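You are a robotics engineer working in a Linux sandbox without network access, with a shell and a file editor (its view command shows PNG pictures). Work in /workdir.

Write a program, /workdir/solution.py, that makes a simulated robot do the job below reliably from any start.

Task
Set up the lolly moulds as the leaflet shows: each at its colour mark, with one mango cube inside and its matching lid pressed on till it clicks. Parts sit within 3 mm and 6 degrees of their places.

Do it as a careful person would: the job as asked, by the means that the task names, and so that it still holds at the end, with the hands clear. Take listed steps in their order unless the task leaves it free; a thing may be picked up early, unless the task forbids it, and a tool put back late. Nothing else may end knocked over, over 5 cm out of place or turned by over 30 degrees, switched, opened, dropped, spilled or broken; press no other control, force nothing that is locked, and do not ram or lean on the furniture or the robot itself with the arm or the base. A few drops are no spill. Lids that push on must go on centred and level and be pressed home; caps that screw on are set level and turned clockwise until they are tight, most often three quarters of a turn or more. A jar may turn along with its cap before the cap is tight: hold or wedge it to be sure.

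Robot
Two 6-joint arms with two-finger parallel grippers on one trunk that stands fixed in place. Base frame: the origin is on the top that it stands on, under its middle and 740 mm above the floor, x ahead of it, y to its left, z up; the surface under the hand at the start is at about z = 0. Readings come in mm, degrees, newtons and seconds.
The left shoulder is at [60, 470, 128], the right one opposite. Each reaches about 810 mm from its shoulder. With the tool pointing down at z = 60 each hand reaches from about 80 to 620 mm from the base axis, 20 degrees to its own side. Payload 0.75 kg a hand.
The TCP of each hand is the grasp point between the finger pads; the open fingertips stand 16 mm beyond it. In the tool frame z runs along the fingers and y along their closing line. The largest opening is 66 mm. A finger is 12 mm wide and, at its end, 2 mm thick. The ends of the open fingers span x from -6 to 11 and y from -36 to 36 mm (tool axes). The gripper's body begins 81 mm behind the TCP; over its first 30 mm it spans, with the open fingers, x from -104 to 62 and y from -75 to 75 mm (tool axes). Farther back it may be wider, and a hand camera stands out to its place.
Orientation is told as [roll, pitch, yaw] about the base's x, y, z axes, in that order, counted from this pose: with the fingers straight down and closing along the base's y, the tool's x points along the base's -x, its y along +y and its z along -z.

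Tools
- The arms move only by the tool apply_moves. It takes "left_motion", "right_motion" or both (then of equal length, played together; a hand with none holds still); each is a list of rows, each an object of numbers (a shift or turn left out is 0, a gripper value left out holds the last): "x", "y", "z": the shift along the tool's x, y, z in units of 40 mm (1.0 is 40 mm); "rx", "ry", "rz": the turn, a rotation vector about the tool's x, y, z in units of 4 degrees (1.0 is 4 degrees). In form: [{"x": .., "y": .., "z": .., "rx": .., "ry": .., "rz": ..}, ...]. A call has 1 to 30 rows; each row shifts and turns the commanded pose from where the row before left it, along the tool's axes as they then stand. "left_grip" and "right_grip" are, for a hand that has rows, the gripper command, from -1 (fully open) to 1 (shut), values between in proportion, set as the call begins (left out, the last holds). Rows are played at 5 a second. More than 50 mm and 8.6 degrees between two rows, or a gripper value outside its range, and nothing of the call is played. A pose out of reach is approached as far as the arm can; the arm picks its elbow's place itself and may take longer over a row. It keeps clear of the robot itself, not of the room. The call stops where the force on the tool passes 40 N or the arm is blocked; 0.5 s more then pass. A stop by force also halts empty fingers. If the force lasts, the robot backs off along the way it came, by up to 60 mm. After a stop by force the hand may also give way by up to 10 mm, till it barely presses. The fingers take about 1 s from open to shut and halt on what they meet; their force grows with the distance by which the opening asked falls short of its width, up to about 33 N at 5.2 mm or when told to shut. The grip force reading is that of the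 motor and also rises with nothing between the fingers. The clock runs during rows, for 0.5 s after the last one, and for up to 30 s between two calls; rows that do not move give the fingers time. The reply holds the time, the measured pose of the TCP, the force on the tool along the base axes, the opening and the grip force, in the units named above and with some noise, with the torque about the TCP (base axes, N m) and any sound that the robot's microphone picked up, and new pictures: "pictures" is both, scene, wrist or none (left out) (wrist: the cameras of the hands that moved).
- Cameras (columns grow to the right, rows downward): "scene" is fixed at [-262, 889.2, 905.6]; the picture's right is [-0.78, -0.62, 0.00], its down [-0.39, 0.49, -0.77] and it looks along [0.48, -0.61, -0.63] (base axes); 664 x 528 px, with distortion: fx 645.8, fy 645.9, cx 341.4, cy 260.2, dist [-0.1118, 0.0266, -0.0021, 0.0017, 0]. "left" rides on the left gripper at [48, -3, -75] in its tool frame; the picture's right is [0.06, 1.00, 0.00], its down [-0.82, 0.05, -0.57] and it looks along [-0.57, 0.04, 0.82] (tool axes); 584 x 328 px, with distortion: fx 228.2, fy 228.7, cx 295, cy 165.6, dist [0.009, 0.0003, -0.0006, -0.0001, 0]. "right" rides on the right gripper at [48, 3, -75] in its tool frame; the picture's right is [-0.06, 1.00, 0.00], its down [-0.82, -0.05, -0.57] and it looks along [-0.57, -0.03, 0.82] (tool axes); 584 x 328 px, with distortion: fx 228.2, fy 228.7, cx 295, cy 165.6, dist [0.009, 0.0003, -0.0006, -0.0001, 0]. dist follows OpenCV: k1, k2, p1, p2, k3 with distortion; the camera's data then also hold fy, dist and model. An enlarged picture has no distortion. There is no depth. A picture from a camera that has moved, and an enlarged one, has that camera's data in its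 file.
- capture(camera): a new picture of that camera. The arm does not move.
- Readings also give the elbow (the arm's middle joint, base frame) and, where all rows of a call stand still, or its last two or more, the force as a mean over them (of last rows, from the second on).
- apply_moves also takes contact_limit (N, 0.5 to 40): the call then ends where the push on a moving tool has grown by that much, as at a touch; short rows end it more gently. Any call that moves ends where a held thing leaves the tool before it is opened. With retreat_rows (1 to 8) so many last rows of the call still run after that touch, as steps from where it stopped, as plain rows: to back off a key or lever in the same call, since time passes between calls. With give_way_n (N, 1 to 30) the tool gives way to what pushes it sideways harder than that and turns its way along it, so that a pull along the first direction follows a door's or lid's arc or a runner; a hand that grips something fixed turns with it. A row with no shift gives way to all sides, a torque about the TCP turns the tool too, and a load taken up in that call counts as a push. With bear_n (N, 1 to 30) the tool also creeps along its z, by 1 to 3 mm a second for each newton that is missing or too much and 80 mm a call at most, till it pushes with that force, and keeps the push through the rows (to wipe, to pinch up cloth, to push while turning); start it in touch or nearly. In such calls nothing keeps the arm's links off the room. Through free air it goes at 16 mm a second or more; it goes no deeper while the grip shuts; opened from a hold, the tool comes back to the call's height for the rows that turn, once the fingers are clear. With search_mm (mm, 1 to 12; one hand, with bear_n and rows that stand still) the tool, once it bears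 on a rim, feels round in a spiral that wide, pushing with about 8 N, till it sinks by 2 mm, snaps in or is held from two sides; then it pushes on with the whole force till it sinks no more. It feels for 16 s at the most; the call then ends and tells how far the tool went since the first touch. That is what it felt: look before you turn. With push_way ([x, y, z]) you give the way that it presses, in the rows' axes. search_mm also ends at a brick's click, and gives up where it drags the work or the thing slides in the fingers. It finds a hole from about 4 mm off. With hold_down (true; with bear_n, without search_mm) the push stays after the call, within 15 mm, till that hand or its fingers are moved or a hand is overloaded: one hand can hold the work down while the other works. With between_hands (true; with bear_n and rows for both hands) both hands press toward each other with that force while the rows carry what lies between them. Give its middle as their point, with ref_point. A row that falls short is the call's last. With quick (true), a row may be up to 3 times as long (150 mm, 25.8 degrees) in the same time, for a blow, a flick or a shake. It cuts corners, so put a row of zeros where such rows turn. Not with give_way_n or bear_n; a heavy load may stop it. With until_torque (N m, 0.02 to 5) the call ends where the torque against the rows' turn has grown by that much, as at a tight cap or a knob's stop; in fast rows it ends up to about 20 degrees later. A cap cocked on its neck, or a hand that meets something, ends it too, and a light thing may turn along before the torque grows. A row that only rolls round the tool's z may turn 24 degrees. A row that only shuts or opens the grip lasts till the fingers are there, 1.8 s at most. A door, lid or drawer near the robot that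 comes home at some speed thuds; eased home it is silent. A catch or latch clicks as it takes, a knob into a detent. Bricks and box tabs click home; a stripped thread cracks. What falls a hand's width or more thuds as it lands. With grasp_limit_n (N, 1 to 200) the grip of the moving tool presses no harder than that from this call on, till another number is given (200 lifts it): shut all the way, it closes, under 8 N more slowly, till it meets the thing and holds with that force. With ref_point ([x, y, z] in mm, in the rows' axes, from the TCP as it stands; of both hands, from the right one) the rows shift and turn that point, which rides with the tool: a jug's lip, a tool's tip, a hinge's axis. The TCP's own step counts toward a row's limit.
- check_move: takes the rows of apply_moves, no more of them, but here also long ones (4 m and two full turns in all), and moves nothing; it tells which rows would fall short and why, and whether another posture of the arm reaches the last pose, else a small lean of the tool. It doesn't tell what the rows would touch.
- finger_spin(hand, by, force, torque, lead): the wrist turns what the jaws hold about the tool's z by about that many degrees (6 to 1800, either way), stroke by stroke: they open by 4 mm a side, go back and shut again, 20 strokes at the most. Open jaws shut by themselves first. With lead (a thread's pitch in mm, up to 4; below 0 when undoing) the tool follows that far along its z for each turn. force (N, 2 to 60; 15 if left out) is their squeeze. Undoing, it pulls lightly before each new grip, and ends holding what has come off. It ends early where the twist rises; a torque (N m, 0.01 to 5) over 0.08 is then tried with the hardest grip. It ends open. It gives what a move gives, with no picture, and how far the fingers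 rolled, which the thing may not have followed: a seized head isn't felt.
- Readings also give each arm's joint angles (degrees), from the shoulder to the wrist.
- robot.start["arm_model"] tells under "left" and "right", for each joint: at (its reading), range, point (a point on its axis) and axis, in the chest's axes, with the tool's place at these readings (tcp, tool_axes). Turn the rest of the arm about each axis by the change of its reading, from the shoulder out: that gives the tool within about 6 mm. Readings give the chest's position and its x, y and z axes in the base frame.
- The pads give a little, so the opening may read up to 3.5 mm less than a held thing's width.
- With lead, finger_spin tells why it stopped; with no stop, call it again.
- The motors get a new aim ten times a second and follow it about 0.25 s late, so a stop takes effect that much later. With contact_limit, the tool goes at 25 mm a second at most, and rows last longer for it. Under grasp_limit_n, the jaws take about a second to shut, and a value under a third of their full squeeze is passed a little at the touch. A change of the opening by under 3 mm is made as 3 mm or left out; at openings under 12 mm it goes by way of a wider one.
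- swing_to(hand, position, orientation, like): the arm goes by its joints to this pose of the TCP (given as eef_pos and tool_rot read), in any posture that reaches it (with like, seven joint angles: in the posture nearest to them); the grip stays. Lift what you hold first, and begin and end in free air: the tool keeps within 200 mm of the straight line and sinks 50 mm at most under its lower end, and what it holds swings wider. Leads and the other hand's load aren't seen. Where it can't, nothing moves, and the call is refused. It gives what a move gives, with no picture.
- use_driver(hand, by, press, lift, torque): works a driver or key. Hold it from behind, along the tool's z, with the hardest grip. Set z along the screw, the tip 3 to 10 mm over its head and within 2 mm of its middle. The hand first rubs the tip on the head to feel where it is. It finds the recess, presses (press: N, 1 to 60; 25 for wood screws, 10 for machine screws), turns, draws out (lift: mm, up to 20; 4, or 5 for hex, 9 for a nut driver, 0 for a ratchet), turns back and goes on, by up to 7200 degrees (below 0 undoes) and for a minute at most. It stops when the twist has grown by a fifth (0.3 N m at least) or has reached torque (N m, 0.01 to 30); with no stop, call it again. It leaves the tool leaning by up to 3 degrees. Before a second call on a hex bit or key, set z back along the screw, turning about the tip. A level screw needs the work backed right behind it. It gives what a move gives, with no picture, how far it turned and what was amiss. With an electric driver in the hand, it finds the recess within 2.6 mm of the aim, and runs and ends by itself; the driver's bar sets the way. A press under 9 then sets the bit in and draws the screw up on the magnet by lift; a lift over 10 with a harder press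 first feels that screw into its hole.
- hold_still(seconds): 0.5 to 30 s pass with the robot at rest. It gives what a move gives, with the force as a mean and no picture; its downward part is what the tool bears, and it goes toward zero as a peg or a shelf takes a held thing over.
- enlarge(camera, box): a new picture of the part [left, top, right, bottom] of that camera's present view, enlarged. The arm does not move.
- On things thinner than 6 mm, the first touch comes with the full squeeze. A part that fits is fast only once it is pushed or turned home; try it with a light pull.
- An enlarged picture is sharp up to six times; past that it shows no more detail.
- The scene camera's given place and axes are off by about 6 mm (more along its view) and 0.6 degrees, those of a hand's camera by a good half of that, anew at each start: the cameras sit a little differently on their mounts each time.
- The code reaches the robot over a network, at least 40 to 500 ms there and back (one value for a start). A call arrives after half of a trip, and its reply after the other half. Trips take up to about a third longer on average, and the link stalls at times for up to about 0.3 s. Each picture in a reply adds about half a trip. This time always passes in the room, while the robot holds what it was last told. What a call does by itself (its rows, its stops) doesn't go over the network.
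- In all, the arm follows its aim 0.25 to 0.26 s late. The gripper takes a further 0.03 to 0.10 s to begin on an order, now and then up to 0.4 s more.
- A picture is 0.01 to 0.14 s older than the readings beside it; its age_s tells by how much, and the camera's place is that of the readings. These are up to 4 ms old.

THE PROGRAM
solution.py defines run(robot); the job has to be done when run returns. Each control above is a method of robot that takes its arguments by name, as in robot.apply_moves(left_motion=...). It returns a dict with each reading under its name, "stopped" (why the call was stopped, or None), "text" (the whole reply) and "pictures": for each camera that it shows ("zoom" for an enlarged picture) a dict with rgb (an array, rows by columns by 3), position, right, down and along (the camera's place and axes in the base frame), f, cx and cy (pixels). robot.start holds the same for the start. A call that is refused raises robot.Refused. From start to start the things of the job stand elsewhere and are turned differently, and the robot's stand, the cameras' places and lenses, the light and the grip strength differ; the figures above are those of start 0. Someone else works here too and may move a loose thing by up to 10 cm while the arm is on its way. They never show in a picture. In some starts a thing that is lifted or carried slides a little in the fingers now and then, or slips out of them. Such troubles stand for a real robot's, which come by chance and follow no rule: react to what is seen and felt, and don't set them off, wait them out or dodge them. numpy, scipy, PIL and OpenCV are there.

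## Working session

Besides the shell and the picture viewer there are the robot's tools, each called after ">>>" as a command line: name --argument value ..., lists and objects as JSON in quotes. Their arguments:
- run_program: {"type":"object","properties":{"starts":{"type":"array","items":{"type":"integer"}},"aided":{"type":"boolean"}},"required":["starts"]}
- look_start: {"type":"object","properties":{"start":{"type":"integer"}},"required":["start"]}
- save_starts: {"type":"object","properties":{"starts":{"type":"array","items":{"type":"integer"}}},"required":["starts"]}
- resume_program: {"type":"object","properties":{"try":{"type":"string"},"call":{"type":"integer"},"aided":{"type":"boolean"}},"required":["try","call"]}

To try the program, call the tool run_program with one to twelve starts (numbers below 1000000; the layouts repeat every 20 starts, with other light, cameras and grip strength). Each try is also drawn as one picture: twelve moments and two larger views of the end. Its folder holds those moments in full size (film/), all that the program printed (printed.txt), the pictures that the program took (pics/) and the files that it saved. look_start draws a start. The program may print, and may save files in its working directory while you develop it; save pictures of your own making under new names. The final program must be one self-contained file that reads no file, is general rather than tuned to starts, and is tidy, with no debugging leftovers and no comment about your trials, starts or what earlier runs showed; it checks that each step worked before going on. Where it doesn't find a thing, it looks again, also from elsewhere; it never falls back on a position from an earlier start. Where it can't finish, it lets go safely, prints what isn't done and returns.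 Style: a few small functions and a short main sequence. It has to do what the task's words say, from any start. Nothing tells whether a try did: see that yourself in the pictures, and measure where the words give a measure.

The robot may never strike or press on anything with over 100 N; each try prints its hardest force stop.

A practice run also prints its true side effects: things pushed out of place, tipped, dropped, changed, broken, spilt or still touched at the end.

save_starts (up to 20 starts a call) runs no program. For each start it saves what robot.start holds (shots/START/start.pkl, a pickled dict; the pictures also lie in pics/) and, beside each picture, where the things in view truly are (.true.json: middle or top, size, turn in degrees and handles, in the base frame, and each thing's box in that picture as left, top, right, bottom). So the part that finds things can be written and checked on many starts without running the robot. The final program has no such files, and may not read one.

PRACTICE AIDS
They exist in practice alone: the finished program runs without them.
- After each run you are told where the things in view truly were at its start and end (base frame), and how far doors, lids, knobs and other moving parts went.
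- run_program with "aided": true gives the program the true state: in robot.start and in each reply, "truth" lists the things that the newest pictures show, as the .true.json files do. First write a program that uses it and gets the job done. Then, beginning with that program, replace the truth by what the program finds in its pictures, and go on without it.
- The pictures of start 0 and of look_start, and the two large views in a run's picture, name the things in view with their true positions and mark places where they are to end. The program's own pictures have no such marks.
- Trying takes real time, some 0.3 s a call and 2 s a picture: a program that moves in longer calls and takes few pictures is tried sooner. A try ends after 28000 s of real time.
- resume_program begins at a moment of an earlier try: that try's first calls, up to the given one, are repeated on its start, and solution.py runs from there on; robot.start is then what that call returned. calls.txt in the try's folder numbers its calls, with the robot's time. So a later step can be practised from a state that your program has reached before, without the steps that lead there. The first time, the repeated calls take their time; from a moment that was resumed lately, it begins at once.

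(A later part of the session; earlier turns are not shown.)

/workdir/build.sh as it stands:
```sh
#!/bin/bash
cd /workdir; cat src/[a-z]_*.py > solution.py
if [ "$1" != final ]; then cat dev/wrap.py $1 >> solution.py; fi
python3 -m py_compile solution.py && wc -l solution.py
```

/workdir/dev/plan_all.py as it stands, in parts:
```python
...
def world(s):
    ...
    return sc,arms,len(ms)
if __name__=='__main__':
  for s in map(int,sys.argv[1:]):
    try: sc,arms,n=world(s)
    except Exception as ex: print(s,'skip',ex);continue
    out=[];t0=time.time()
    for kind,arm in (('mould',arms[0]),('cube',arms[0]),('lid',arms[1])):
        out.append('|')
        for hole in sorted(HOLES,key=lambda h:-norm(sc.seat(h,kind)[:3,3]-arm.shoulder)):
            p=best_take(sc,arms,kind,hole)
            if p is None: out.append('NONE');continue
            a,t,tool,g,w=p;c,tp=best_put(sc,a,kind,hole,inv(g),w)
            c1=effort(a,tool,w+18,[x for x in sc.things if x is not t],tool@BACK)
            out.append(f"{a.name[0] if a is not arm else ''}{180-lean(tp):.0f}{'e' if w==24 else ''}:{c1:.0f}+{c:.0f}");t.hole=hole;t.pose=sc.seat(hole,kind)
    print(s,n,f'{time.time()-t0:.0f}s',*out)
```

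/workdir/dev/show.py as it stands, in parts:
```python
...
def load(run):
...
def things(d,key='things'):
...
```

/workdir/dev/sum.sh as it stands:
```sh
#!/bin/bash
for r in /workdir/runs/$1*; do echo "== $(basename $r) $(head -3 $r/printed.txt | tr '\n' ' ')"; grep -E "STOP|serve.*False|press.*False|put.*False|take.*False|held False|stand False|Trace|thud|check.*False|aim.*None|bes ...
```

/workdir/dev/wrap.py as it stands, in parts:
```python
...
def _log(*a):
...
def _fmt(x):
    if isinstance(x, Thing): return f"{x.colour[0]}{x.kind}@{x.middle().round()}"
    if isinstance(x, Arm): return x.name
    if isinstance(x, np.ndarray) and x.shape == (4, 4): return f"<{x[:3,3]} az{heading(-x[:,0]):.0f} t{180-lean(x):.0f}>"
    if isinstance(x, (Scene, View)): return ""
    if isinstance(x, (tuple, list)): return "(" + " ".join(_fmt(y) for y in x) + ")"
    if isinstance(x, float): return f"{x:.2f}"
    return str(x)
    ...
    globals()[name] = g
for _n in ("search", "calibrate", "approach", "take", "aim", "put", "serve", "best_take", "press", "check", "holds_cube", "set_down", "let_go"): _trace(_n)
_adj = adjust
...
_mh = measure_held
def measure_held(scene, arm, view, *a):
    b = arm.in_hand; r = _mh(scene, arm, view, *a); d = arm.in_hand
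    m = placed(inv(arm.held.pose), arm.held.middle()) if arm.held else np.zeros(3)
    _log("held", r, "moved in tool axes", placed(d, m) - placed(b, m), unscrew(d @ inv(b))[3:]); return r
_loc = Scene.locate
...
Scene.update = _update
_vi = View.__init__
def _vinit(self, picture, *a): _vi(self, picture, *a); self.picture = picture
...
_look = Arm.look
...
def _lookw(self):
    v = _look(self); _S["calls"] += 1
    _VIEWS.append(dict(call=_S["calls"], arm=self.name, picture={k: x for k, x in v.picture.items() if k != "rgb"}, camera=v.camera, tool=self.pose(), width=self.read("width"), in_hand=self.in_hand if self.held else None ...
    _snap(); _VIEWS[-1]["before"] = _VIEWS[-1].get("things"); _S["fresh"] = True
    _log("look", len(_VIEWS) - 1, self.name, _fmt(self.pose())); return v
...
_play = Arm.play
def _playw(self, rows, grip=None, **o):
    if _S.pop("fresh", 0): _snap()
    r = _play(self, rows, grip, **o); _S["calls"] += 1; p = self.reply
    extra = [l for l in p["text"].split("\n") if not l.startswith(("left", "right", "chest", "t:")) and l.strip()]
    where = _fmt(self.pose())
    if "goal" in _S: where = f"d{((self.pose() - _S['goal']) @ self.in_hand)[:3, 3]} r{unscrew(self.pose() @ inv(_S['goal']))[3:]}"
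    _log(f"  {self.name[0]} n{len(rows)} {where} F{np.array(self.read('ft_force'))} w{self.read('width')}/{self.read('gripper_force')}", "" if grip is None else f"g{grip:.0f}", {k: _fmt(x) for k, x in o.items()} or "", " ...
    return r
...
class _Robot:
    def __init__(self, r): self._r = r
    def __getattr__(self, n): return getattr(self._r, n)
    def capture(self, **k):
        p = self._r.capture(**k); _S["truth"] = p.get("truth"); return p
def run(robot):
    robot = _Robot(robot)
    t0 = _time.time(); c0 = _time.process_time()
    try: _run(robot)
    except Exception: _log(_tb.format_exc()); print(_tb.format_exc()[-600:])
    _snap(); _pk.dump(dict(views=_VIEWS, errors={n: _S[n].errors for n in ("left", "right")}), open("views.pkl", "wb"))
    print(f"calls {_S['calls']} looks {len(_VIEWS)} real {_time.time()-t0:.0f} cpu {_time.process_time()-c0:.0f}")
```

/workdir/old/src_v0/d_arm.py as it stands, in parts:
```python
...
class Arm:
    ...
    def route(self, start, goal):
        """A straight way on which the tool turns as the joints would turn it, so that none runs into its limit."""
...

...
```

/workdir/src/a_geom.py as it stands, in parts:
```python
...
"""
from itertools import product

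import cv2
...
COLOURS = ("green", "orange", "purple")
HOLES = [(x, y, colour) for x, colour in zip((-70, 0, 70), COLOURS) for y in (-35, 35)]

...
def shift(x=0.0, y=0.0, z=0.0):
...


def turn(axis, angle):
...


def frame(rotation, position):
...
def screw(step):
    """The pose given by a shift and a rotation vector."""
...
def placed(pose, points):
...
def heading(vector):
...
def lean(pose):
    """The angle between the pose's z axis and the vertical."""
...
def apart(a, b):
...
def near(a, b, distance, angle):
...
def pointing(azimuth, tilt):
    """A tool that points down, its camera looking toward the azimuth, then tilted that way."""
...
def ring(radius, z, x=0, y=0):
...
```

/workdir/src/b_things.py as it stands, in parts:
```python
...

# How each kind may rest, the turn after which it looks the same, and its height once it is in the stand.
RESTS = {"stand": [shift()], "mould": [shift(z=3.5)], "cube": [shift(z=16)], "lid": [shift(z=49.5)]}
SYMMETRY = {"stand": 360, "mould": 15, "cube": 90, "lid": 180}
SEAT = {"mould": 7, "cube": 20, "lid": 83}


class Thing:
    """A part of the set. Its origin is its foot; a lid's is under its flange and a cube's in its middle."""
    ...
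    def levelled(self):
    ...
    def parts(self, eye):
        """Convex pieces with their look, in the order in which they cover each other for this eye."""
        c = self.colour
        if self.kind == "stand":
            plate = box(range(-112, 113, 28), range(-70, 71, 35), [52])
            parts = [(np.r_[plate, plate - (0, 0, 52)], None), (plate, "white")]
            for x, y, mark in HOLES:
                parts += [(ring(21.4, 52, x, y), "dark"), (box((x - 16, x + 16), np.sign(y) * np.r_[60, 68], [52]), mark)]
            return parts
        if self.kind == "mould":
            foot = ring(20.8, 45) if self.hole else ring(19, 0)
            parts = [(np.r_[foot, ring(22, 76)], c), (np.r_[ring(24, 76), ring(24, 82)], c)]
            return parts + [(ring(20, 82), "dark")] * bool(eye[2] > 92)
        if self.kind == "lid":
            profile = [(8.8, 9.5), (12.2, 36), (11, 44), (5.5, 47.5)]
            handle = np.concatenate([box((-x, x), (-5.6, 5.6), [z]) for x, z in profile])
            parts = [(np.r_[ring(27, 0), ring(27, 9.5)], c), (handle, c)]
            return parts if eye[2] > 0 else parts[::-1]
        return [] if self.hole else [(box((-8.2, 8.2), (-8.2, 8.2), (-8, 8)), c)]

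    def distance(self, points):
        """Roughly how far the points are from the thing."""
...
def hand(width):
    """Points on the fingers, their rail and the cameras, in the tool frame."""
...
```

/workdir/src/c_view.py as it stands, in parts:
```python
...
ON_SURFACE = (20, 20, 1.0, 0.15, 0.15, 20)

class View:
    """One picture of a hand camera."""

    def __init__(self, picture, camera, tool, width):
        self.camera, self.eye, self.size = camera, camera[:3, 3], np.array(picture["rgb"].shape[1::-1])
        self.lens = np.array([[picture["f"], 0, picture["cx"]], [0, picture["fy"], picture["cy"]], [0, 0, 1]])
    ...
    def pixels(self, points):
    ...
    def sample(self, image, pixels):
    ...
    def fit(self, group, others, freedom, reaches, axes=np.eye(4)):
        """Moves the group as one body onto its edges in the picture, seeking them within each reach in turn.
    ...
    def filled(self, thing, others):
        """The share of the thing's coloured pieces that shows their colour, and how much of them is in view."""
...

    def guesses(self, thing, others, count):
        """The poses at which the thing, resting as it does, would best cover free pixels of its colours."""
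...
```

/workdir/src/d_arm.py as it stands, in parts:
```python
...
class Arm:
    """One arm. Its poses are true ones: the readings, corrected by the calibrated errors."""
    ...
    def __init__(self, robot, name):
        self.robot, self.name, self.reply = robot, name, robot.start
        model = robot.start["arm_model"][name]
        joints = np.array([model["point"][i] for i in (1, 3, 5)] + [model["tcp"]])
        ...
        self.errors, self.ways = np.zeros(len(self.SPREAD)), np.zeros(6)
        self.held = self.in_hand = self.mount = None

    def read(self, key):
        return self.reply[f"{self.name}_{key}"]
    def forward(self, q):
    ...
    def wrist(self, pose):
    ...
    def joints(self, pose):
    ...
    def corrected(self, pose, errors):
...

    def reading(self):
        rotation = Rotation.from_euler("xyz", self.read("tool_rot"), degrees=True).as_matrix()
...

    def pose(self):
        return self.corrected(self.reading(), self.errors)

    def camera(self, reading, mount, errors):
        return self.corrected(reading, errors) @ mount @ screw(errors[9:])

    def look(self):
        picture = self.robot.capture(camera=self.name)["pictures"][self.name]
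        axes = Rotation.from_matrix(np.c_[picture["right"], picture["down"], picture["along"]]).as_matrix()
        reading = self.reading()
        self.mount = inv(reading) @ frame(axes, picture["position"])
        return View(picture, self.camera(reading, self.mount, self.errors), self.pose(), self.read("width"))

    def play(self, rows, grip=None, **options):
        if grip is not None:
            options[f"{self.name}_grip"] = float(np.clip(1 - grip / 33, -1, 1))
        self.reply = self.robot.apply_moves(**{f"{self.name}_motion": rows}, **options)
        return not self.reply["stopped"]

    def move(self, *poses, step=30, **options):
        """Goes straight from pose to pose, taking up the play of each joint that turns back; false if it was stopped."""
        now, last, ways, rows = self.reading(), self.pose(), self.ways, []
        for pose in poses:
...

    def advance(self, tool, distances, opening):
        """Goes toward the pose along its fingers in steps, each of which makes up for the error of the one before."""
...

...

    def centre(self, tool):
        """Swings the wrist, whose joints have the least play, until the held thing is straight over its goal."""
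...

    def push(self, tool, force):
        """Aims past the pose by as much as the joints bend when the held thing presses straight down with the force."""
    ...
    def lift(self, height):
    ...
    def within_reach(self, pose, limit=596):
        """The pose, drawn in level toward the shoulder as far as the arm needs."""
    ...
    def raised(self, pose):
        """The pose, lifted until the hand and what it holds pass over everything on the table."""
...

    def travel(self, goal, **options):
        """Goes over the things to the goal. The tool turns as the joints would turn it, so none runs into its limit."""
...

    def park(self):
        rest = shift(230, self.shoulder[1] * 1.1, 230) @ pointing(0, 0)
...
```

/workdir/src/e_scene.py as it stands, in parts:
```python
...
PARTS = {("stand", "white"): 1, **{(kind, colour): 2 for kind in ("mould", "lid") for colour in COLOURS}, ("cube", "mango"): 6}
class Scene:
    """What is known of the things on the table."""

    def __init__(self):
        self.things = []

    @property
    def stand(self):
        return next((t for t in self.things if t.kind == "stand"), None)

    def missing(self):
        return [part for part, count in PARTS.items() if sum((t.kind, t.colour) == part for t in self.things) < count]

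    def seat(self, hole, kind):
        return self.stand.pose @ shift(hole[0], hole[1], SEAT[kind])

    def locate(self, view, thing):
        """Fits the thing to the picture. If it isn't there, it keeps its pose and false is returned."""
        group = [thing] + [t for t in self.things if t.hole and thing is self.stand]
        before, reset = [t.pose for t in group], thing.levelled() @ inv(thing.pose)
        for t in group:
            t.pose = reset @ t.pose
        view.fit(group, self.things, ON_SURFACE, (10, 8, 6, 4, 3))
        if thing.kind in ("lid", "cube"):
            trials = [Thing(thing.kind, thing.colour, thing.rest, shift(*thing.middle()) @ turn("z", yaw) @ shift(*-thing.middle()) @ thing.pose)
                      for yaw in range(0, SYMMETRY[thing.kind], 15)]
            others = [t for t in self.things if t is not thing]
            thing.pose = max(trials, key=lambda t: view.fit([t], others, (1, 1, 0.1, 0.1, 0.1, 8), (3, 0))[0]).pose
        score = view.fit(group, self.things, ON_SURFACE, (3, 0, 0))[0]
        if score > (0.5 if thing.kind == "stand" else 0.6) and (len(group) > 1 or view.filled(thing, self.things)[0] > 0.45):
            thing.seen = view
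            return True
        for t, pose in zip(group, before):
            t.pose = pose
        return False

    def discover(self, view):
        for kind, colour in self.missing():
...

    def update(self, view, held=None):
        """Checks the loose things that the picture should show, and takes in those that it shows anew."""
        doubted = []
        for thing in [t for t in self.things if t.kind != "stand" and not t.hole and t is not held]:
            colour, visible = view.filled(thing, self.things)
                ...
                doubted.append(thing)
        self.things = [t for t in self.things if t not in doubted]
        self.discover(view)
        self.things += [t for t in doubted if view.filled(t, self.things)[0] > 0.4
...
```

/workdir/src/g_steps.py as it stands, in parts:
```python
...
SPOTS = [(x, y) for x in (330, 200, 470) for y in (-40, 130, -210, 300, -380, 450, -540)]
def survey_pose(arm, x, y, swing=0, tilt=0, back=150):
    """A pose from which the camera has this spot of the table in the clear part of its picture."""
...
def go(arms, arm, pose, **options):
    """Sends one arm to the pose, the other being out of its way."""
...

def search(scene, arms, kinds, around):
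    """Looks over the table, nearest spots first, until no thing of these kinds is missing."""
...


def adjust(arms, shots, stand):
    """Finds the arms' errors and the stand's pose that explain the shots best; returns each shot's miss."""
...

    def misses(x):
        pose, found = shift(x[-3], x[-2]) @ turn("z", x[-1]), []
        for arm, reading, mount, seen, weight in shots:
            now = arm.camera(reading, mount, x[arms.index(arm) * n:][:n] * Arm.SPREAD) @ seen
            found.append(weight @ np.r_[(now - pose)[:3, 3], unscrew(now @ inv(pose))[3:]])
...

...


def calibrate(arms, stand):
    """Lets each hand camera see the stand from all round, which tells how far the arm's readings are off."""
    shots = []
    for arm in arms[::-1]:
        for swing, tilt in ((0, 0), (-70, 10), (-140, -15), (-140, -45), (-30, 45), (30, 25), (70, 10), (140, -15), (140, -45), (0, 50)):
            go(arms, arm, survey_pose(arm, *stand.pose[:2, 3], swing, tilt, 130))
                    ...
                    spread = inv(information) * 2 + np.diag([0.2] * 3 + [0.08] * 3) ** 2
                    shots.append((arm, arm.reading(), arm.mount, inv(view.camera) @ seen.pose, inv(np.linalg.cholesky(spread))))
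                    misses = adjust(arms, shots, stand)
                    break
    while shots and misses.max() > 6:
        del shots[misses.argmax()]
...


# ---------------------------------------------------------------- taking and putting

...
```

```bash
cd /workdir; cp -r src old/src_013; python3 - <<'E'
import re
def sub(f,a,b,n=1):
    s=open(f).read(); assert a in s,(f,a); open(f,'w').write(s.replace(a,b) if n==0 else s.replace(a,b,n))
f='src/a_geom.py'
sub(f,"from itertools import product\n","from collections import Counter, namedtuple\nfrom itertools import product\n")
sub(f,'''HOLES = [(x, y, colour) for x, colour in zip((-70, 0, 70), COLOURS) for y in (-35, 35)]''',
'''Hole = namedtuple("Hole", "x y colour yaw")
HOLES = [Hole(x, y, colour, 0) for x, colour in zip((-70, 0, 70), COLOURS) for y in (-35, 35)]''')
s=open(f).read().rstrip('\n')+'\n';open(f,'w').write(s)
f='src/b_things.py'
sub(f,'''# How each kind may rest, the turn after which it looks the same, and its height once it is in the stand.''',
'''# How each kind may rest, the turn after which it looks the same, its width in the grip and its height in the stand.''')
sub(f,'''SEAT = {"mould": 7''','''WIDTH = {"mould": 44, "cube": 18, "lid": 12}\nSEAT = {"mould": 7''')
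sub(f,'''SEAT = {"mould": 7, "cube": 20, "lid": 83}\n''','''SEAT = {"mould": 7, "cube": 20, "lid": 83}\nLAID = shift(z=85)  # a lid that lies on a mould and is not pressed home\n''')
sub(f,"for x, y, mark in HOLES:","for x, y, mark, _ in HOLES:")
sub(f,"ring(20.8, 45) if self.hole else ring(19, 0)","ring(20.4, 45) if self.hole else ring(18.5, 0)")
sub(f,"ring(22, 76)], c), (np.r_[ring(24, 76), ring(24, 82)], c)]","ring(21.6, 76)], c), (np.r_[ring(23.6, 76), ring(23.6, 82)], c)]")
sub(f,'ring(20, 82), "dark"','ring(19.7, 82), "dark"')
f='src/c_view.py'
sub(f,'''    def guesses(self''','''    def contents(self, mould):
        """A measure that a cube in the mould raises: it makes a pattern on the bottom and tints the glossy wall."""
        wall, bottom = (self.sample(self.image, self.pixels(placed(mould.pose, rings))) + 1 for rings in
                        ([ring(17, z) for z in (20, 27, 34, 41)], [ring(radius, 21) for radius in (4, 6, 8, 10)]))
        wall, bottom = np.median(wall, (0, 1)), bottom.sum(2)
        pattern = norm(np.fft.rfft(bottom / bottom.mean())[:, 2:6], axis=1).mean() / 20
        return pattern - 2 * norm(wall / wall.sum() - (0.6, 0.37, 0.03))

    def guesses(self''')
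f='src/d_arm.py'
sub(f,"self.robot, self.name, self.reply = robot, name, robot.start\n","self.robot, self.name = robot, name\n")
sub(f,'''        self.held = self.in_hand = self.mount = None

''','''        self.held, self.in_hand, self.clicked = None, None, False
        self.note(robot.start)
        self.mount = inv(self.reading) @ camera_pose(robot.start["pictures"][name])

    def note(self, reply):
        """Takes in a reply: where the hand is, whether it still holds its thing and whether that has clicked."""
        self.reply, self.clicked = reply, self.clicked or "snap" in reply["text"]
        rotation = Rotation.from_euler("xyz", self.read("tool_rot"), degrees=True).as_matrix()
        self.reading = frame(rotation, self.read("eef_pos")) @ pointing(0, 0)
        if self.held and self.read("width") < WIDTH[self.held.kind] - 6:
            self.held = None
        elif self.held:
            self.held.pose = self.pose() @ self.in_hand

''')
s=open(f).read()
a=s.index("    def reading(self):");b=s.index("    def move(self")
s=s[:a]+'''    def pose(self):
        return self.corrected(self.reading, self.errors)

    def camera(self, reading, errors):
        return self.corrected(reading, errors) @ self.mount @ screw(errors[9:])

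    def look(self):
        """A picture, taken once the arm has come to rest."""
        self.note(self.robot.hold_still(seconds=0.5))
        picture = self.robot.capture(camera=self.name)["pictures"][self.name]
        self.reading = camera_pose(picture) @ inv(self.mount)
        return View(picture, self.camera(self.reading, self.errors), self.pose(), self.read("width"))

    def play(self, rows, grip=None, **options):
        if grip is not None:
            options[f"{self.name}_grip"] = float(np.clip(1 - grip / 33, -1, 1))
        self.note(self.robot.apply_moves(**{f"{self.name}_motion": rows}, **options))
        return not self.reply["stopped"]

'''+s[b:]
s=s.replace("now, last, ways, rows = self.reading(),","now, last, ways, rows = self.reading,")
a=s.index("    def advance(self");b=s.index("    def centre(self")
s=s[:a]+'''    def creep(self, poses, step, **options):
        """Goes through the poses one by one, each move making up for the error of the last; false if it meets something."""
        return all(self.move(pose, step=step, **options) and apart(self.pose(), pose) < 9 for pose in poses)

    def advance(self, tool, distances, opening):
        return self.creep([tool @ shift(z=-distance) for distance in distances], 12, grip=opening)

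    def lower(self, tool, *heights):
        return self.creep([shift(z=height) @ tool for height in heights], 7)

'''+s[b:]
a=s.index("    def travel(self");b=s.index("    def park(self")
s=s[:a]+'''    def route(self, goal):
        """Poses that lead over the things to the goal. The tool turns as the joints would, so none runs into its limit."""
        start = self.pose()
        if near(start, goal, 25, 20):
            return [goal]
        up, over = self.raised(start), self.raised(goal)
        a, b = self.joints(up), self.joints(over)
        count = int(max(apart(up, over) / 30, norm(b - a) / 8)) + 1
        return [up, *(self.raised(frame(self.forward(a + f * (b - a))[:3, :3], (up + f * (over - up))[:3, 3]))
                      for f in np.arange(1, count + 1) / count), goal]

    def travel(self, goal, **options):
        """Goes to the goal, a second time if the joints' friction has stopped it, unless it has lost its thing."""
        held = self.held
        return any(self.move(*self.route(goal), **options) for _ in range(2) if self.held is held)

'''+s[b:]
open(f,'w').write(s)
sub('src/c_view.py','''class View:''','''def camera_pose(picture):
    axes = Rotation.from_matrix(np.c_[picture["right"], picture["down"], picture["along"]])
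    return frame(axes.as_matrix(), picture["position"])


class View:''')
f='src/e_scene.py'
s=open(f).read()
a=s.index("    def __init__(self):");b=s.index("    def locate(self")
s=s[:a]+'''    def __init__(self):
        self.things = []
        self.empty = {}  # for each hole, what View.contents gives while its mould is empty
        self.first_spot = {"stand": (330, -40), "mould": (330, 300), "cube": (200, 300), "lid": (330, -330)}

    @property
    def stand(self):
        return next((t for t in self.things if t.kind == "stand"), None)

    def missing(self):
        return [part for part, count in PARTS.items() if sum((t.kind, t.colour) == part for t in self.things) < count]

    def seat(self, hole, kind):
        return self.stand.pose @ shift(hole.x, hole.y, SEAT[kind]) @ turn("z", hole.yaw)

    def open_holes(self, kind):
        return [hole for hole in HOLES if not any(t.kind == kind and t.hole == hole for t in self.things)]

    def at(self, hole):
        return [t for t in self.things if norm((t.pose - self.seat(hole, "mould"))[:2, 3]) < 25]

    def suitable(self, kind, hole):
        """The loose things that may go to the hole. If one lies on it already, no other will do."""
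        loose = [t for t in self.things if t.kind == kind and not t.hole]
        return [t for t in [t for t in self.at(hole) if t in loose] or loose if t.colour in (hole.colour, "mango")]

    def forget(self, thing):
        self.things.remove(thing)
        self.first_spot[thing.kind] = thing.middle()[:2]

'''+s[b:]
a=s.index("    def locate(self");b=s.index("        view.fit(group, self.things, ON_SURFACE, (10")
s=s[:a]+'''    def locate(self, view, thing, guess=None):
        """Fits the thing to the picture, from its pose or the guess. If it isn't there, it stays and false is returned."""
        group = [thing] + [t for t in self.things if (t.hole or t.rest is LAID) and thing is self.stand and t.pose[2, 3] < 90]
        before, reset = [t.pose for t in group], (thing.levelled() if guess is None else guess) @ inv(thing.pose)
        for t in group:
            t.pose = reset @ t.pose
'''+s[b:]
s=s.replace('''    def discover(self''','''    def follow_stand(self, view):
        """Locates the stand with all that is in it, also if it has been moved."""
        stand = self.stand
        return self.locate(view, stand) or any(near(guess, stand.pose, 130, 60) and self.locate(view, stand, guess)
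                                               for guess in view.guesses(stand, [], 6))

    def discover(self''')
s=s.replace("def update(self, view, held=None):","def update(self, view):").replace(" and not t.hole and t is not held]"," and not t.hole]")
s=s.replace('''        self.things = [t for t in self.things if t not in doubted]
''','''        for thing in doubted:
            self.forget(thing)
''')
open(f,'w').write(s)
E
cat > src/f_plan.py <<'E'


# ---------------------------------------------------------------- choosing how to take and put a thing

TILTS = (0, 12, 24, 34, 42, 49, 56, -15, -30)
PAD = shift(x=-4, z=-8)  # from the middle of the finger pads to the TCP
BACK = shift(z=-70)  # from a grasp to where the hand looks before it
RISE = {"mould": 72, "cube": 25, "lid": 53}  # from a thing's place up to where it is aimed
# The tool's possible poses in the frame of the thing that it holds.
GRIPS = {kind: [shift(z=height) @ pointing(0, tilt) @ PAD for tilt in tilts]
         for kind, height, tilts in (("mould", 66, TILTS), ("cube", 4, (0, 20)), ("lid", 26, TILTS))}


def effort(arm, tool, via, opening, obstacles):
    """How awkward it is for the arm to work at this pose and at the one that it comes by."""
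    reach = max(norm(arm.wrist(tool)), norm(arm.wrist(via)))
    if reach > 602:
        return np.inf
    q = np.abs([arm.joints(tool), arm.joints(via)])
    slack = min(((175, 84, 168, 175, 126, 175) - q).min(), q[:, 4].min() - 5)
    if slack < 3:
        return np.inf
    points = np.concatenate([placed(tool + f * (via - tool), hand(opening)) for f in (0, 0.25, 0.5)])
    gap = min([t.distance(points).min() for t in obstacles if norm(t.middle() - tool[:3, 3]) < 330] + [points[:, 2].min() + 2])
    leaflet = (points[:, 0] - 0.55 * points[:, 2] - 480).max()
    cost = max(0, reach - 575) ** 2 / 25 + max(0, 15 - slack) ** 2 / 8 + max(0, 10 - gap) ** 2 + max(0, leaflet) / 2
    return cost + (180 - lean(tool)) / 4 + (q[0, 3] + q[0, 5]) / 40 if gap > 0 else np.inf


def easiest(arm, tools, via, opening, obstacles):
    """The cost and the pose of the best of these tool poses. The one that the hand is at is preferred."""
    now = arm.pose()
    costs = [effort(arm, tool, via(tool), opening, obstacles) - 6 * near(now, via(tool), 40, 7) for tool in tools]
    return min(costs), tools[int(np.argmin(costs))]


def best_put(scene, arm, thing, in_hand, hole):
    """The cost and the tool's pose with which the held thing is best put at the hole."""
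    kind, seat = thing.kind, scene.seat(hole, thing.kind)
    if kind == "cube":
        tools = [shift(*seat[:2, 3], 91 + abs(tilt) / 12) @ pointing(azimuth, tilt) @ shift(*-in_hand[:3, 3])
                 for tilt in TILTS for azimuth in range(0, 360, 15)]
    else:
        tools = [seat @ turn("z", yaw) @ inv(in_hand) for yaw in range(0, 360, SYMMETRY[kind])]
    apart_from = [thing, *scene.at(hole)]
    return easiest(arm, tools, lambda tool: shift(z=RISE[kind]) @ tool, WIDTH[kind] + 11, [t for t in scene.things if t not in apart_from])


def best_take(scene, arms, things, hole):
    """The least cost of bringing one of the things to the hole, and the plan: arm, thing, tool pose and grip."""
    best = np.inf, None
    for arm, grip in product(arms, GRIPS[things[0].kind] if things else []):
        takes = [(*easiest(arm, [thing.pose @ turn("z", yaw) @ grip for yaw in range(0, 360, SYMMETRY[thing.kind])],
                           lambda tool: tool @ BACK, WIDTH[thing.kind] + 18, [t for t in scene.things if t is not thing]), thing)
                 for thing in things]
        cost, tool, thing = min(takes, key=lambda take: take[0])
        if cost - 6 < best[0]:
            cost += best_put(scene, arm, thing, inv(grip), hole)[0]
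            if cost < best[0]:
                best = cost, (arm, thing, tool, grip)
    return best


def next_place(scene, arms, hole):
    """Where a lid for the hole goes next: there or, if that is awkward, loosely onto a free mould to be taken anew."""
    lids, extra = scene.suitable("lid", hole), 25
    best = best_take(scene, arms, lids, hole)[0], hole
    for free, yaw in product(scene.open_holes("lid"), range(5, 180, 15)):
        place = Hole(free.x, free.y, hole.colour, yaw)
        if best[0] > extra + 8 and not any(t.kind == "lid" for t in scene.at(place)):
            cost = extra + best_take(scene, arms, [Thing("lid", hole.colour, LAID, scene.seat(place, "lid"))], hole)[0]
            if cost < best[0]:
                best = min(best, (cost + best_take(scene, arms, lids, place)[0], place))
    return best[1]
E
python3 - <<'E'
s=open('/workdir/src/g_steps.py').read()
a=s.index("def search(");b=s.index("def adjust(")
s=s[:a]+'''def search(scene, arms, kind):
    """Looks over the table, likely spots first and then from other sides, until no thing of this kind is missing."""
    def complete():
        return all(kind != other for other, _ in scene.missing())

    for swing, (x, y) in product((0, 100), sorted(SPOTS, key=lambda spot: norm(np.subtract(spot, scene.first_spot[kind])))):
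        if complete():
            break
        arm = arms[int(y < 0)]
        go(arms, arm, survey_pose(arm, x, y, swing * np.sign(y), back=180), grip=66)
        scene.update(arm.look())
    return complete()


'''+s[b:]
s=s.replace("for arm, reading, mount, seen, weight in shots:","for arm, reading, seen, weight in shots:").replace("arm.camera(reading, mount, x[","arm.camera(reading, x[")
s=s.replace("shots.append((arm, arm.reading(), arm.mount, inv","shots.append((arm, arm.reading, inv")
s=s.replace('''    shots = []
    for arm in arms[::-1]:
''','''    shots, misses = [], None
    for arm in arms[::-1]:
''').replace("    while shots and misses.max() > 6:","    while len(shots) > 1 and misses.max() > 6:")
s=s[:s.index("# ---------------------------------------------------------------- taking and putting")]
s+='''def prepare(scene, arms):
    """Finds the stand, calibrates the arms on it and then finds all the other things."""
    for _ in range(3):
        scene.things = []
        if not search(scene, arms, "stand"):
            return False
        if calibrate(arms, scene.stand):
            scene.things = [scene.stand]
            for kind in ("lid", "mould", "cube"):
                search(scene, arms, kind)
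            return True
        for arm in arms:
            arm.errors = 0 * arm.errors
    return False


def look_down(scene, arms, hole):
    """A picture from straight above the hole."""
    def cost(arm, pose):
        reached = arm.within_reach(pose)
        return effort(arm, reached, reached, 66, []) + 2 * apart(pose, reached) + apart(arm.pose(), pose) / 15

    spot = scene.seat(hole, "mould")[:2, 3]
    options = [(arm, shift(*spot, 255) @ pointing(heading(spot - arm.shoulder[:2]) + swing, -32) @ shift(*-arm.mount[:3, 3]))
               for arm in arms for swing in (-150, -120, -90, 90, 120, 150)]
    arm, pose = min(options, key=lambda option: cost(*option))
    go(arms, arm, arm.within_reach(pose))
    view = arm.look()
    scene.follow_stand(view)
    return view


def check(scene, arms, kind, hole, least=0.1):
    """Looks whether a thing of this kind sits at the hole. If so, it is noted there and returned."""
    view = look_down(scene, arms, hole)
    seat, mould = scene.seat(hole, kind), Thing("mould", hole.colour, None, scene.seat(hole, "mould"))
    thing = Thing(kind, "mango" if kind == "cube" else hole.colour, RESTS[kind][0], seat)
    thing.hole = hole
    if kind == "cube":
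        there = view.contents(mould) - scene.empty[hole] > least
    else:
        score = view.fit([thing], scene.things, (3, 3, 5, 1, 1, 3), (6, 4, 3, 3, 0))[0]
        there = score > 0.55 and view.filled(thing, scene.things)[0] > 0.45 and apart(thing.pose, seat) < 9
        if kind == "mould":
            scene.empty[hole] = view.contents(mould)
    if there:
        thing.pose = seat
        scene.things.append(thing)
        return thing


# ---------------------------------------------------------------- taking and putting

def approach(scene, arms, kind, hole):
    """Brings a hand before a thing that suits the hole, until a look from there confirms the plan."""
    view = None
    for _ in range(6):
        plan = best_take(scene, arms, scene.suitable(kind, hole), hole)[1]
        if plan is None:
            return None
        arm, thing, tool, _ = plan
        if view and thing.seen is view and near(arm.pose(), tool @ BACK, 15, 16):
            return plan
        go(arms, arm, tool @ BACK, grip=66)
        view = arm.look()
        scene.update(view)


def take(scene, arm, thing, tool, grip):
    """Closes the hand on the thing and lifts it; false if the thing has gone or the hand has met it."""
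    before, width = thing.middle(), WIDTH[thing.kind]
    if arm.advance(tool, (52, 38), width + 18) and scene.locate(arm.look(), thing) and norm(thing.middle() - before) < 10:
        tool = shift(*(thing.middle() - before)) @ tool
        if arm.advance(tool, (24, 14, 6, 0), width + 18):
            arm.play([{}] * 4, grip=0, grasp_limit_n=4 if thing.kind == "cube" else 200)
            if abs(arm.read("width") - width) < 6:
                arm.held, arm.in_hand = thing, inv(arm.pose()) @ tool @ inv(grip)
                arm.lift(45)
                measure_held(scene, arm, arm.look())
                return True
            arm.play([{}] * 3, grip=width + 18)
    arm.move(tool @ BACK)
    return False


def measure_held(scene, arm, view):
    """Finds how the thing sits in the fingers. It may have slid, or swung about the line on which they close."""
    thing, tool, fits = arm.held, arm.pose(), []
    if thing is None:
        return False
    for swing, slide, reaches in ((0.4, 3, (6, 4, 3, 3, 0)), (0.4, 10, (16, 10, 6, 4, 3, 0)), (10, 10, (16, 10, 6, 4, 3, 0))):
        thing.pose = tool @ arm.in_hand
        score = view.fit([thing], scene.things, (slide, 2, slide, 0.4, swing, 1), reaches, tool)[0]
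        fits.append((score - 0.1 * len(fits), thing.pose))
    score, pose = max(fits, key=lambda fit: fit[0])
    if score > 0.55:
        arm.in_hand = inv(tool) @ pose
    thing.pose = tool @ arm.in_hand
    return score > 0.55


def lookouts(scene, arm, over):
    """Poses from which to look at the stand: this one if it shows half of the holes, then others above the stand."""
    x, y, z = placed(inv(over @ arm.mount) @ scene.stand.pose, [(hole.x, hole.y, 52) for hole in HOLES]).T
    shown = (np.abs(x) < 1.1 * z) & (np.abs(y + 0.3 * z) < 0.38 * z)
    middle = scene.stand.pose[:2, 3]
    swing = (heading(-over[:, 0]) - heading(middle - arm.shoulder[:2]) + 180) % 360 - 180
    above = [(np.clip(swing, -150, 150), 0, 130), (0, -10, 170), (-70, -10, 230), (70, -10, 230)]
    return [over] * int(shown.sum() >= 3) + [arm.raised(survey_pose(arm, *middle, *way)) for way in above]


def aim(scene, arm, hole):
    """Looks at the stand and the held thing, and brings that over its place. Returns the tool's goal, or None."""
    thing, misses = arm.held, 0
    for _ in range(7):
        poses = lookouts(scene, arm, shift(z=RISE[thing.kind]) @ best_put(scene, arm, thing, arm.in_hand, hole)[1])
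        arm.travel(poses[misses % len(poses)])
        view, before = arm.look(), scene.stand.pose
        found, measured = scene.follow_stand(view), measure_held(scene, arm, view)
        cost, tool = best_put(scene, arm, thing, arm.in_hand, hole)
        if not arm.held or cost == np.inf:
            return None
        if not found or (not measured and misses < 2):
            misses += 1
        elif near(before, scene.stand.pose, 20, 10) and arm.travel(shift(z=RISE[thing.kind]) @ tool):
            return tool


def press(arm, tool):
    """Presses the held lid ever harder until it clicks, then takes the load off again."""
    for force in (12, 20, 27, 33, 35):
        if arm.clicked or (arm.pose() - tool)[2, 3] < -7 or not arm.push(tool, force):
            break
    arm.push(tool, 4)
    return arm.clicked


def put(arm, tool, hole):
    """Lowers the held thing to its place, where a lid is pressed home; false if it didn't get there."""
    kind, arm.clicked = arm.held.kind, False
    above, inside = {"mould": ((62, 55, 49), (39, 26, 13, 2)), "cube": ((15, 7), (0,)), "lid": ((38, 26, 17, 10), (5,))}[kind]
    if not arm.lower(tool, *above):
        return False
    arm.centre(tool)
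    if not (arm.lower(tool, *inside) and arm.held):
        return False
    if kind == "lid" and hole in HOLES:
        return arm.clicked or (arm.lower(tool, 0) and press(arm, tool))
    return True


def deliver(scene, arm, hole, source):
    """Puts the held thing at the hole or, failing that, back. A lid that doesn't click stays lying on its mould."""
    kind = arm.held.kind
    for _ in range(4):
        tool = aim(scene, arm, hole) if arm.held else None
        if tool is None:
            break
        if put(arm, tool, hole) or (kind == "lid" and (arm.pose() - tool)[2, 3] < 12):
            return
        arm.lift(RISE[kind] - (arm.pose() - tool)[2, 3])
    if arm.held and arm.travel(shift(z=55) @ source @ inv(arm.in_hand)):
        arm.lower(source @ inv(arm.in_hand), 46, 38, 26, 14, 2)


def let_go(arm, kind):
    arm.held = None
    arm.play([{}] * 4, grip=max(arm.read("width"), WIDTH[kind] - 2) + (7 if kind == "cube" else 14))
    arm.lift(35)
    arm.move(arm.within_reach(arm.pose() @ shift(z=-55)), grip=66)


def serve(scene, arms, kind, hole):
    """Fetches a thing of this kind, puts it at the hole and looks whether it is there."""
    plan = approach(scene, arms, kind, hole)
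    if plan is None:
        return
    arm, thing, source = plan[0], plan[1], plan[1].pose
    if take(scene, *plan):
        arm.clicked = False
        if arm.held:
            deliver(scene, arm, hole, source)
        let_go(arm, kind)
        scene.forget(thing)
        thing = check(scene, arms, kind, hole)
        if thing and kind == "lid" and not (arm.clicked and hole in HOLES):
            thing.hole, thing.rest = None, LAID


def fill(scene, arms, kind, arm):
    """Serves all holes with this kind, the farthest from the arm first. A hole that gives trouble is put off."""
    tries = Counter()
    while holes := [hole for hole in scene.open_holes(kind) if tries[hole] < 8]:
        hole = min(holes, key=lambda hole: (tries[hole] // 4, -norm(scene.seat(hole, kind)[:3, 3] - arm.shoulder)))
        tries[hole] += 1
        if not search(scene, arms, kind) and kind == "cube" and any(check(scene, arms, kind, h, 0.05) for h in holes):
            continue
        if not scene.suitable(kind, hole) and not scene.at(hole)[2:]:
            break
        serve(scene, arms, kind, next_place(scene, arms, hole) if kind == "lid" else hole)
    return not scene.open_holes(kind)


def run(robot):
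    scene, arms = Scene(), [Arm(robot, "left"), Arm(robot, "right")]
    if not prepare(scene, arms):
        print("Nothing is done: the stand could not be found and measured.")
    else:
        for kind, arm in (("mould", arms[0]), ("cube", arms[0]), ("lid", arms[1])):
            if not fill(scene, arms, kind, arm):
                marks = ", ".join(hole.colour for hole in scene.open_holes(kind))
                print(f"Not done: the {kind}s at these marks, and the steps after them: {marks}.")
                break
    for arm in arms:
        arm.park()
'''
open('/workdir/src/g_steps.py','w').write(s)
E
cat src/e_scene.py | sed -n 38,62p; python3 - <<'E'
import pickle
s=pickle.load(open('/workdir/shots/3/start.pkl','rb'));print(s.keys());print(repr(s.get('text'))[:200])
E
```

```text
    def forget(self, thing):
        self.things.remove(thing)
        self.first_spot[thing.kind] = thing.middle()[:2]

    def locate(self, view, thing, guess=None):
        """Fits the thing to the picture, from its pose or the guess. If it isn't there, it stays and false is returned."""
        group = [thing] + [t for t in self.things if (t.hole or t.rest is LAID) and thing is self.stand and t.pose[2, 3] < 90]
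        before, reset = [t.pose for t in group], (thing.levelled() if guess is None else guess) @ inv(thing.pose)
        for t in group:
            t.pose = reset @ t.pose
        view.fit(group, self.things, ON_SURFACE, (10, 8, 6, 4, 3))
        if thing.kind in ("lid", "cube"):
            trials = [Thing(thing.kind, thing.colour, thing.rest, shift(*thing.middle()) @ turn("z", yaw) @ shift(*-thing.middle()) @ thing.pose)
                      for yaw in range(0, SYMMETRY[thing.kind], 15)]
            others = [t for t in self.things if t is not thing]
            thing.pose = max(trials, key=lambda t: view.fit([t], others, (1, 1, 0.1, 0.1, 0.1, 8), (3, 0))[0]).pose
        score = view.fit(group, self.things, ON_SURFACE, (3, 0, 0))[0]
        if score > (0.5 if thing.kind == "stand" else 0.6) and (len(group) > 1 or view.filled(thing, self.things)[0] > 0.45):
            thing.seen = view
            return True
        for t, pose in zip(group, before):
            t.pose = pose
        return False

    def follow_stand(self, view):
dict_keys(['stopped', 'text', 't', 'left_eef_pos', 'left_tool_rot', 'left_ft_force', 'left_moment', 'left_width', 'left_gripper_force', 'left_joint angles', 'left_elbow', 'right_eef_pos', 'right_tool_rot', 'right_ft_force', 'right_moment', 'right_width', 'right_gripper_force', 'right_joint angles', 'right_elbow', 'chest position', 'chest axes', 'pictures', 'arm_model'])
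't: 0.0\nleft_eef_pos: [356.1, 217.8, 230.0]\nleft_tool_rot: [0.6, 0.7, -0.2]\nleft_ft_force: [-0.8, 0.7, 0.1]\nleft_moment: [-0.02, -0.05, -0.01]\nleft_width: 66.0\nleft_gripper_force: 0.0\nleft_join
```

```bash
cd /workdir; python3 - <<'E'
def sub(f,a,b):
    s=open(f).read(); assert a in s,(f,a); open(f,'w').write(s.replace(a,b,1))
sub('src/e_scene.py',"if (t.hole or t.rest is LAID) and thing is self.stand and t.pose[2, 3] < 90]","if t.hole and thing is self.stand]")
f='src/g_steps.py'
s=open(f).read()
a=s.index("def check(");b=s.index("# ---------------------------------------------------------------- taking")
s=s[:a]+'''def check(scene, arms, kind, hole, clicked=False, least=0.1):
    """Looks whether a thing of this kind is at the hole, and notes it there. A lid that hasn't clicked is still loose."""
    view = look_down(scene, arms, hole)
    seat, mould = scene.seat(hole, kind), Thing("mould", hole.colour, None, scene.seat(hole, "mould"))
    thing = Thing(kind, "mango" if kind == "cube" else hole.colour, LAID, seat)
    thing.hole = hole if kind != "lid" or (clicked and hole in HOLES) else None
    if kind == "cube":
        there = view.contents(mould) - scene.empty[hole] > least
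    else:
        score = view.fit([thing], scene.things, (3, 3, 5, 1, 1, 3), (6, 4, 3, 3, 0))[0]
        there = score > 0.55 and view.filled(thing, scene.things)[0] > 0.45 and apart(thing.pose, seat) < 9
    if there:
        thing.pose = seat
        scene.things.append(thing)
        if kind == "mould":
            scene.empty[hole] = view.contents(mould)
    return there


def recover(scene, arms, kind):
    """Makes sure that all things of this kind are known. One that isn't on the table may have fallen into the stand."""
    return search(scene, arms, kind) or any(
        check(scene, arms, kind, hole._replace(colour=colour) if kind == "lid" else hole, least=0.05)
        for other, colour in scene.missing() for hole in scene.open_holes(kind) if other == kind)


'''+s[b:]
a=s.index("def aim(");b=s.index("def press(")
s=s[:a]+'''def aim(scene, arm, hole):
    """Looks at the stand and the held thing, and brings that over its place. Returns the tool's goal, or None."""
    thing, misses, sure = arm.held, 0, False
    for _ in range(8):
        cost, tool = best_put(scene, arm, thing, arm.in_hand, hole)
        over = shift(z=RISE[thing.kind]) @ tool
        if not arm.held or cost == np.inf:
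            return None
        if sure and arm.travel(over):
            return tool
        poses, before = lookouts(scene, arm, over), scene.stand.pose
        arm.travel(poses[misses % len(poses)])
        view = arm.look()
        seen = scene.follow_stand(view) & (measure_held(scene, arm, view) or misses >= 2)
        sure, misses = seen and near(before, scene.stand.pose, 20, 10), misses + (not seen)


'''+s[b:]
s=s.replace("kind, arm.clicked = arm.held.kind, False","kind = arm.held.kind")
s=s.replace('''        arm.clicked = False
        if arm.held:
            deliver(scene, arm, hole, source)
''','''        if arm.held:
            deliver(scene, arm, hole, source)
''').replace("arm.held, arm.in_hand = thing, inv(arm.pose()) @ tool @ inv(grip)","arm.held, arm.in_hand, arm.clicked = thing, inv(arm.pose()) @ tool @ inv(grip), False")
s=s.replace('''        thing = check(scene, arms, kind, hole)
        if thing and kind == "lid" and not (arm.clicked and hole in HOLES):
            thing.hole, thing.rest = None, LAID
''','''        check(scene, arms, kind, hole, arm.clicked)
''')
a=s.index("        tries[hole] += 1");b=s.index("    return not scene.open_holes(kind)")
s=s[:a]+'''        tries[hole] += 1 if recover(scene, arms, kind) else 4
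        if hole in scene.open_holes(kind):
            serve(scene, arms, kind, next_place(scene, arms, hole) if kind == "lid" else hole)
'''+s[b:]
open(f,'w').write(s)

f='dev/wrap.py'
s=open(f).read()
s=s.replace('''("search", "calibrate", "approach", "take", "aim", "put", "serve", "best_take", "press", "check", "holds_cube", "set_down", "let_go")''','''("calibrate", "approach", "take", "aim", "put", "press", "check", "next_place", "let_go")''')
s=s.replace('''    if isinstance(x, (tuple, list))''','''    if isinstance(x, Hole): return f"H{x.x},{x.y},{x.colour[0]},{x.yaw}"\n    if isinstance(x, (tuple, list))''')
s=s.replace('''    b = arm.in_hand; r = _mh(scene, arm, view, *a); d = arm.in_hand
    m = placed(inv(arm.held.pose), arm.held.middle()) if arm.held else np.zeros(3)''','''    b = arm.in_hand; r = _mh(scene, arm, view, *a); d = arm.in_hand
    if not arm.held: _log("held LOST"); return r
    m = placed(inv(arm.held.pose), arm.held.middle())''')
s=s.replace('''v = _look(self); _S["calls"] += 1''','''v = _look(self)
    if len(_VIEWS) > 420: raise RuntimeError("too many looks")''').replace("reading=self.reading()","reading=self.reading")
s=s.replace('''r = _play(self, rows, grip, **o); _S["calls"] += 1; p''','''r = _play(self, rows, grip, **o); p''')
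s=s.replace('''    def __getattr__(self, n): return getattr(self._r, n)
    def capture(self, **k):
        p =''','''    def __getattr__(self, n):
        if n in ("apply_moves", "hold_still"): _S["calls"] += 1
        return getattr(self._r, n)
    def capture(self, **k):
        _S["calls"] += 1; p =''')
s=s.replace("dict(views=_VIEWS, errors","dict(fixed=1, views=_VIEWS, errors")
s=s.replace('''_vi = View.__init__''','''_se = search
def search(scene, arms, kind):
    c = _S["calls"]; r = _se(scene, arms, kind)
    if c != _S["calls"]: _log("search", kind, "looks", (_S["calls"] - c) // 3, "->", r)
    return r
_co = View.contents
def _contents(self, m): r = _co(self, m); _log("contents", m.colour, round(r, 3)); return r
View.contents = _contents
_vi = View.__init__''')
s=s.replace('''    print(f"calls {_S''','''    import re as _re
    _L = open("log.txt").read(); _n = lambda p: len(_re.findall(p, _L))
    print({k: v for k, v in dict(stop=_n("STOP"), take=_n("take.*False"), put=_n("put.*False"), held=_n("held False"), lost=_n("held LOST"), stand=_n("stand False"), check=_n("check.*False"), aim=_n("aim.*None"), appr=_n("approach.*None"), thud=_n("thud"), search=_n("search") - 3, relay=_n(r"put.*H\\S+,\\w,[1-9]")).items() if v})
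    print(f"calls {_S''')
open(f,'w').write(s)
s=open('dev/plan_all.py').read()
s=s[:s.index("if __name__")]+'''if __name__=='__main__':
  for s in map(int,sys.argv[1:]):
    sc,arms,n=world(s)
    out=[];t0=time.time()
    for kind,arm in (('mould',arms[0]),('cube',arms[0]),('lid',arms[1])):
        out.append('|')
        for hole in sorted(HOLES,key=lambda h:-norm(sc.seat(h,kind)[:3,3]-arm.shoulder)):
          for _ in range(3):
            pl=next_place(sc,arms,hole) if kind=='lid' else hole
            c,p=best_take(sc,arms,sc.suitable(kind,pl),pl)
            if p is None: out.append('NONE');break
            a,t,tool,g=p;c2,tp=best_put(sc,a,t,inv(g),pl)
            out.append(f"{a.name[0] if a is not arm else ''}{180-lean(tp):.0f}:{c:.0f}{'>' if pl!=hole else ''}");t.pose=sc.seat(pl,kind)
            if pl==hole: t.hole=hole;break
    print(s,n,f'{time.time()-t0:.0f}s',*out,flush=True)
'''
open('dev/plan_all.py','w').write(s)
E
sed -i 's/serve.\*False|/held LOST|approach.*None|search.*False|/' dev/sum.sh; ./build.sh; (python3 dev/plan_all.py 0 1 2 4 7 8 & python3 dev/plan_all.py 12 14 15 17 18 9; wait)
```

```text
1054 solution.py
0 6 4s | 12:10 12:7 0:3 0:1 0:1 0:1 | 12:4 12:4 0:1 0:1 0:1 0:1 | 34:24 34:21 24:16 24:16 0:2 0:2
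12 6 9s | 24:14 24:14 15:12 12:6 0:1 0:1 | 24:7 24:7 12:4 12:4 0:1 0:1 | 0:3> l24:15 30:20 30:20 12:10 12:9 0:2
14 6 8s | 24:13 12:9 12:6 0:0 0:0 0:0 | 24:7 12:4 12:4 0:1 0:1 0:1 | 0:4> l12:9 34:29 30:20 24:16 12:11 0:4
1 6 14s | 24:18 15:12 12:7 0:1 0:0 0:1 | 24:7 12:5 12:4 0:1 0:1 0:1 | l49:37 0:3> l12:7 0:1> l0:7 12:12 0:4 0:4
2 6 4s | 24:12 15:13 12:8 12:6 12:39 0:1 | 24:7 12:6 12:4 12:4 0:1 0:1 | 34:29 24:17 24:17 0:7 0:7 0:3
15 6 8s | 42:25 34:21 24:13 15:12 12:6 0:0 | 42:12 34:9 24:7 12:6 12:4 0:1 | 0:3> l34:19 24:21 30:21 12:10 12:10 0:3
4 6 4s | 34:23 34:20 34:18 24:14 15:11 12:8 | 34:10 34:10 34:10 24:7 12:4 12:4 | 24:16 12:11 12:10 0:3 0:3 0:3
17 6 4s | 49:30 42:25 34:18 24:13 12:7 12:7 | 49:14 42:12 34:10 24:7 12:5 12:4 | 30:20 15:13 12:10 0:3 0:3 0:3
7 6 7s | 34:18 24:14 24:12 12:7 12:6 0:0 | 34:9 24:7 24:7 12:4 0:4 0:1 | 34:35 30:20 12:10 15:12 0:4 0:3
8 6 9s | 24:13 12:7 12:6 0:0 0:4 0:1 | 24:7 12:4 12:4 0:1 0:1 0:1 | 0:4> l12:8 34:30 30:21 24:16 12:9 0:4
18 6 16s | 24:19 24:14 12:6 0:4 0:0 0:1 | 24:7 24:7 12:4 0:1 0:1 0:1 | 0:3> l0:1 0:3> l12:7 0:2> l24:13 0:3 0:4 0:4
9 6 3s | 49:29 42:26 34:20 24:13 12:9 12:7 | 49:13 42:12 34:10 24:7 12:5 12:4 | 15:16 12:9 0:5 0:3 0:3 0:3
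```

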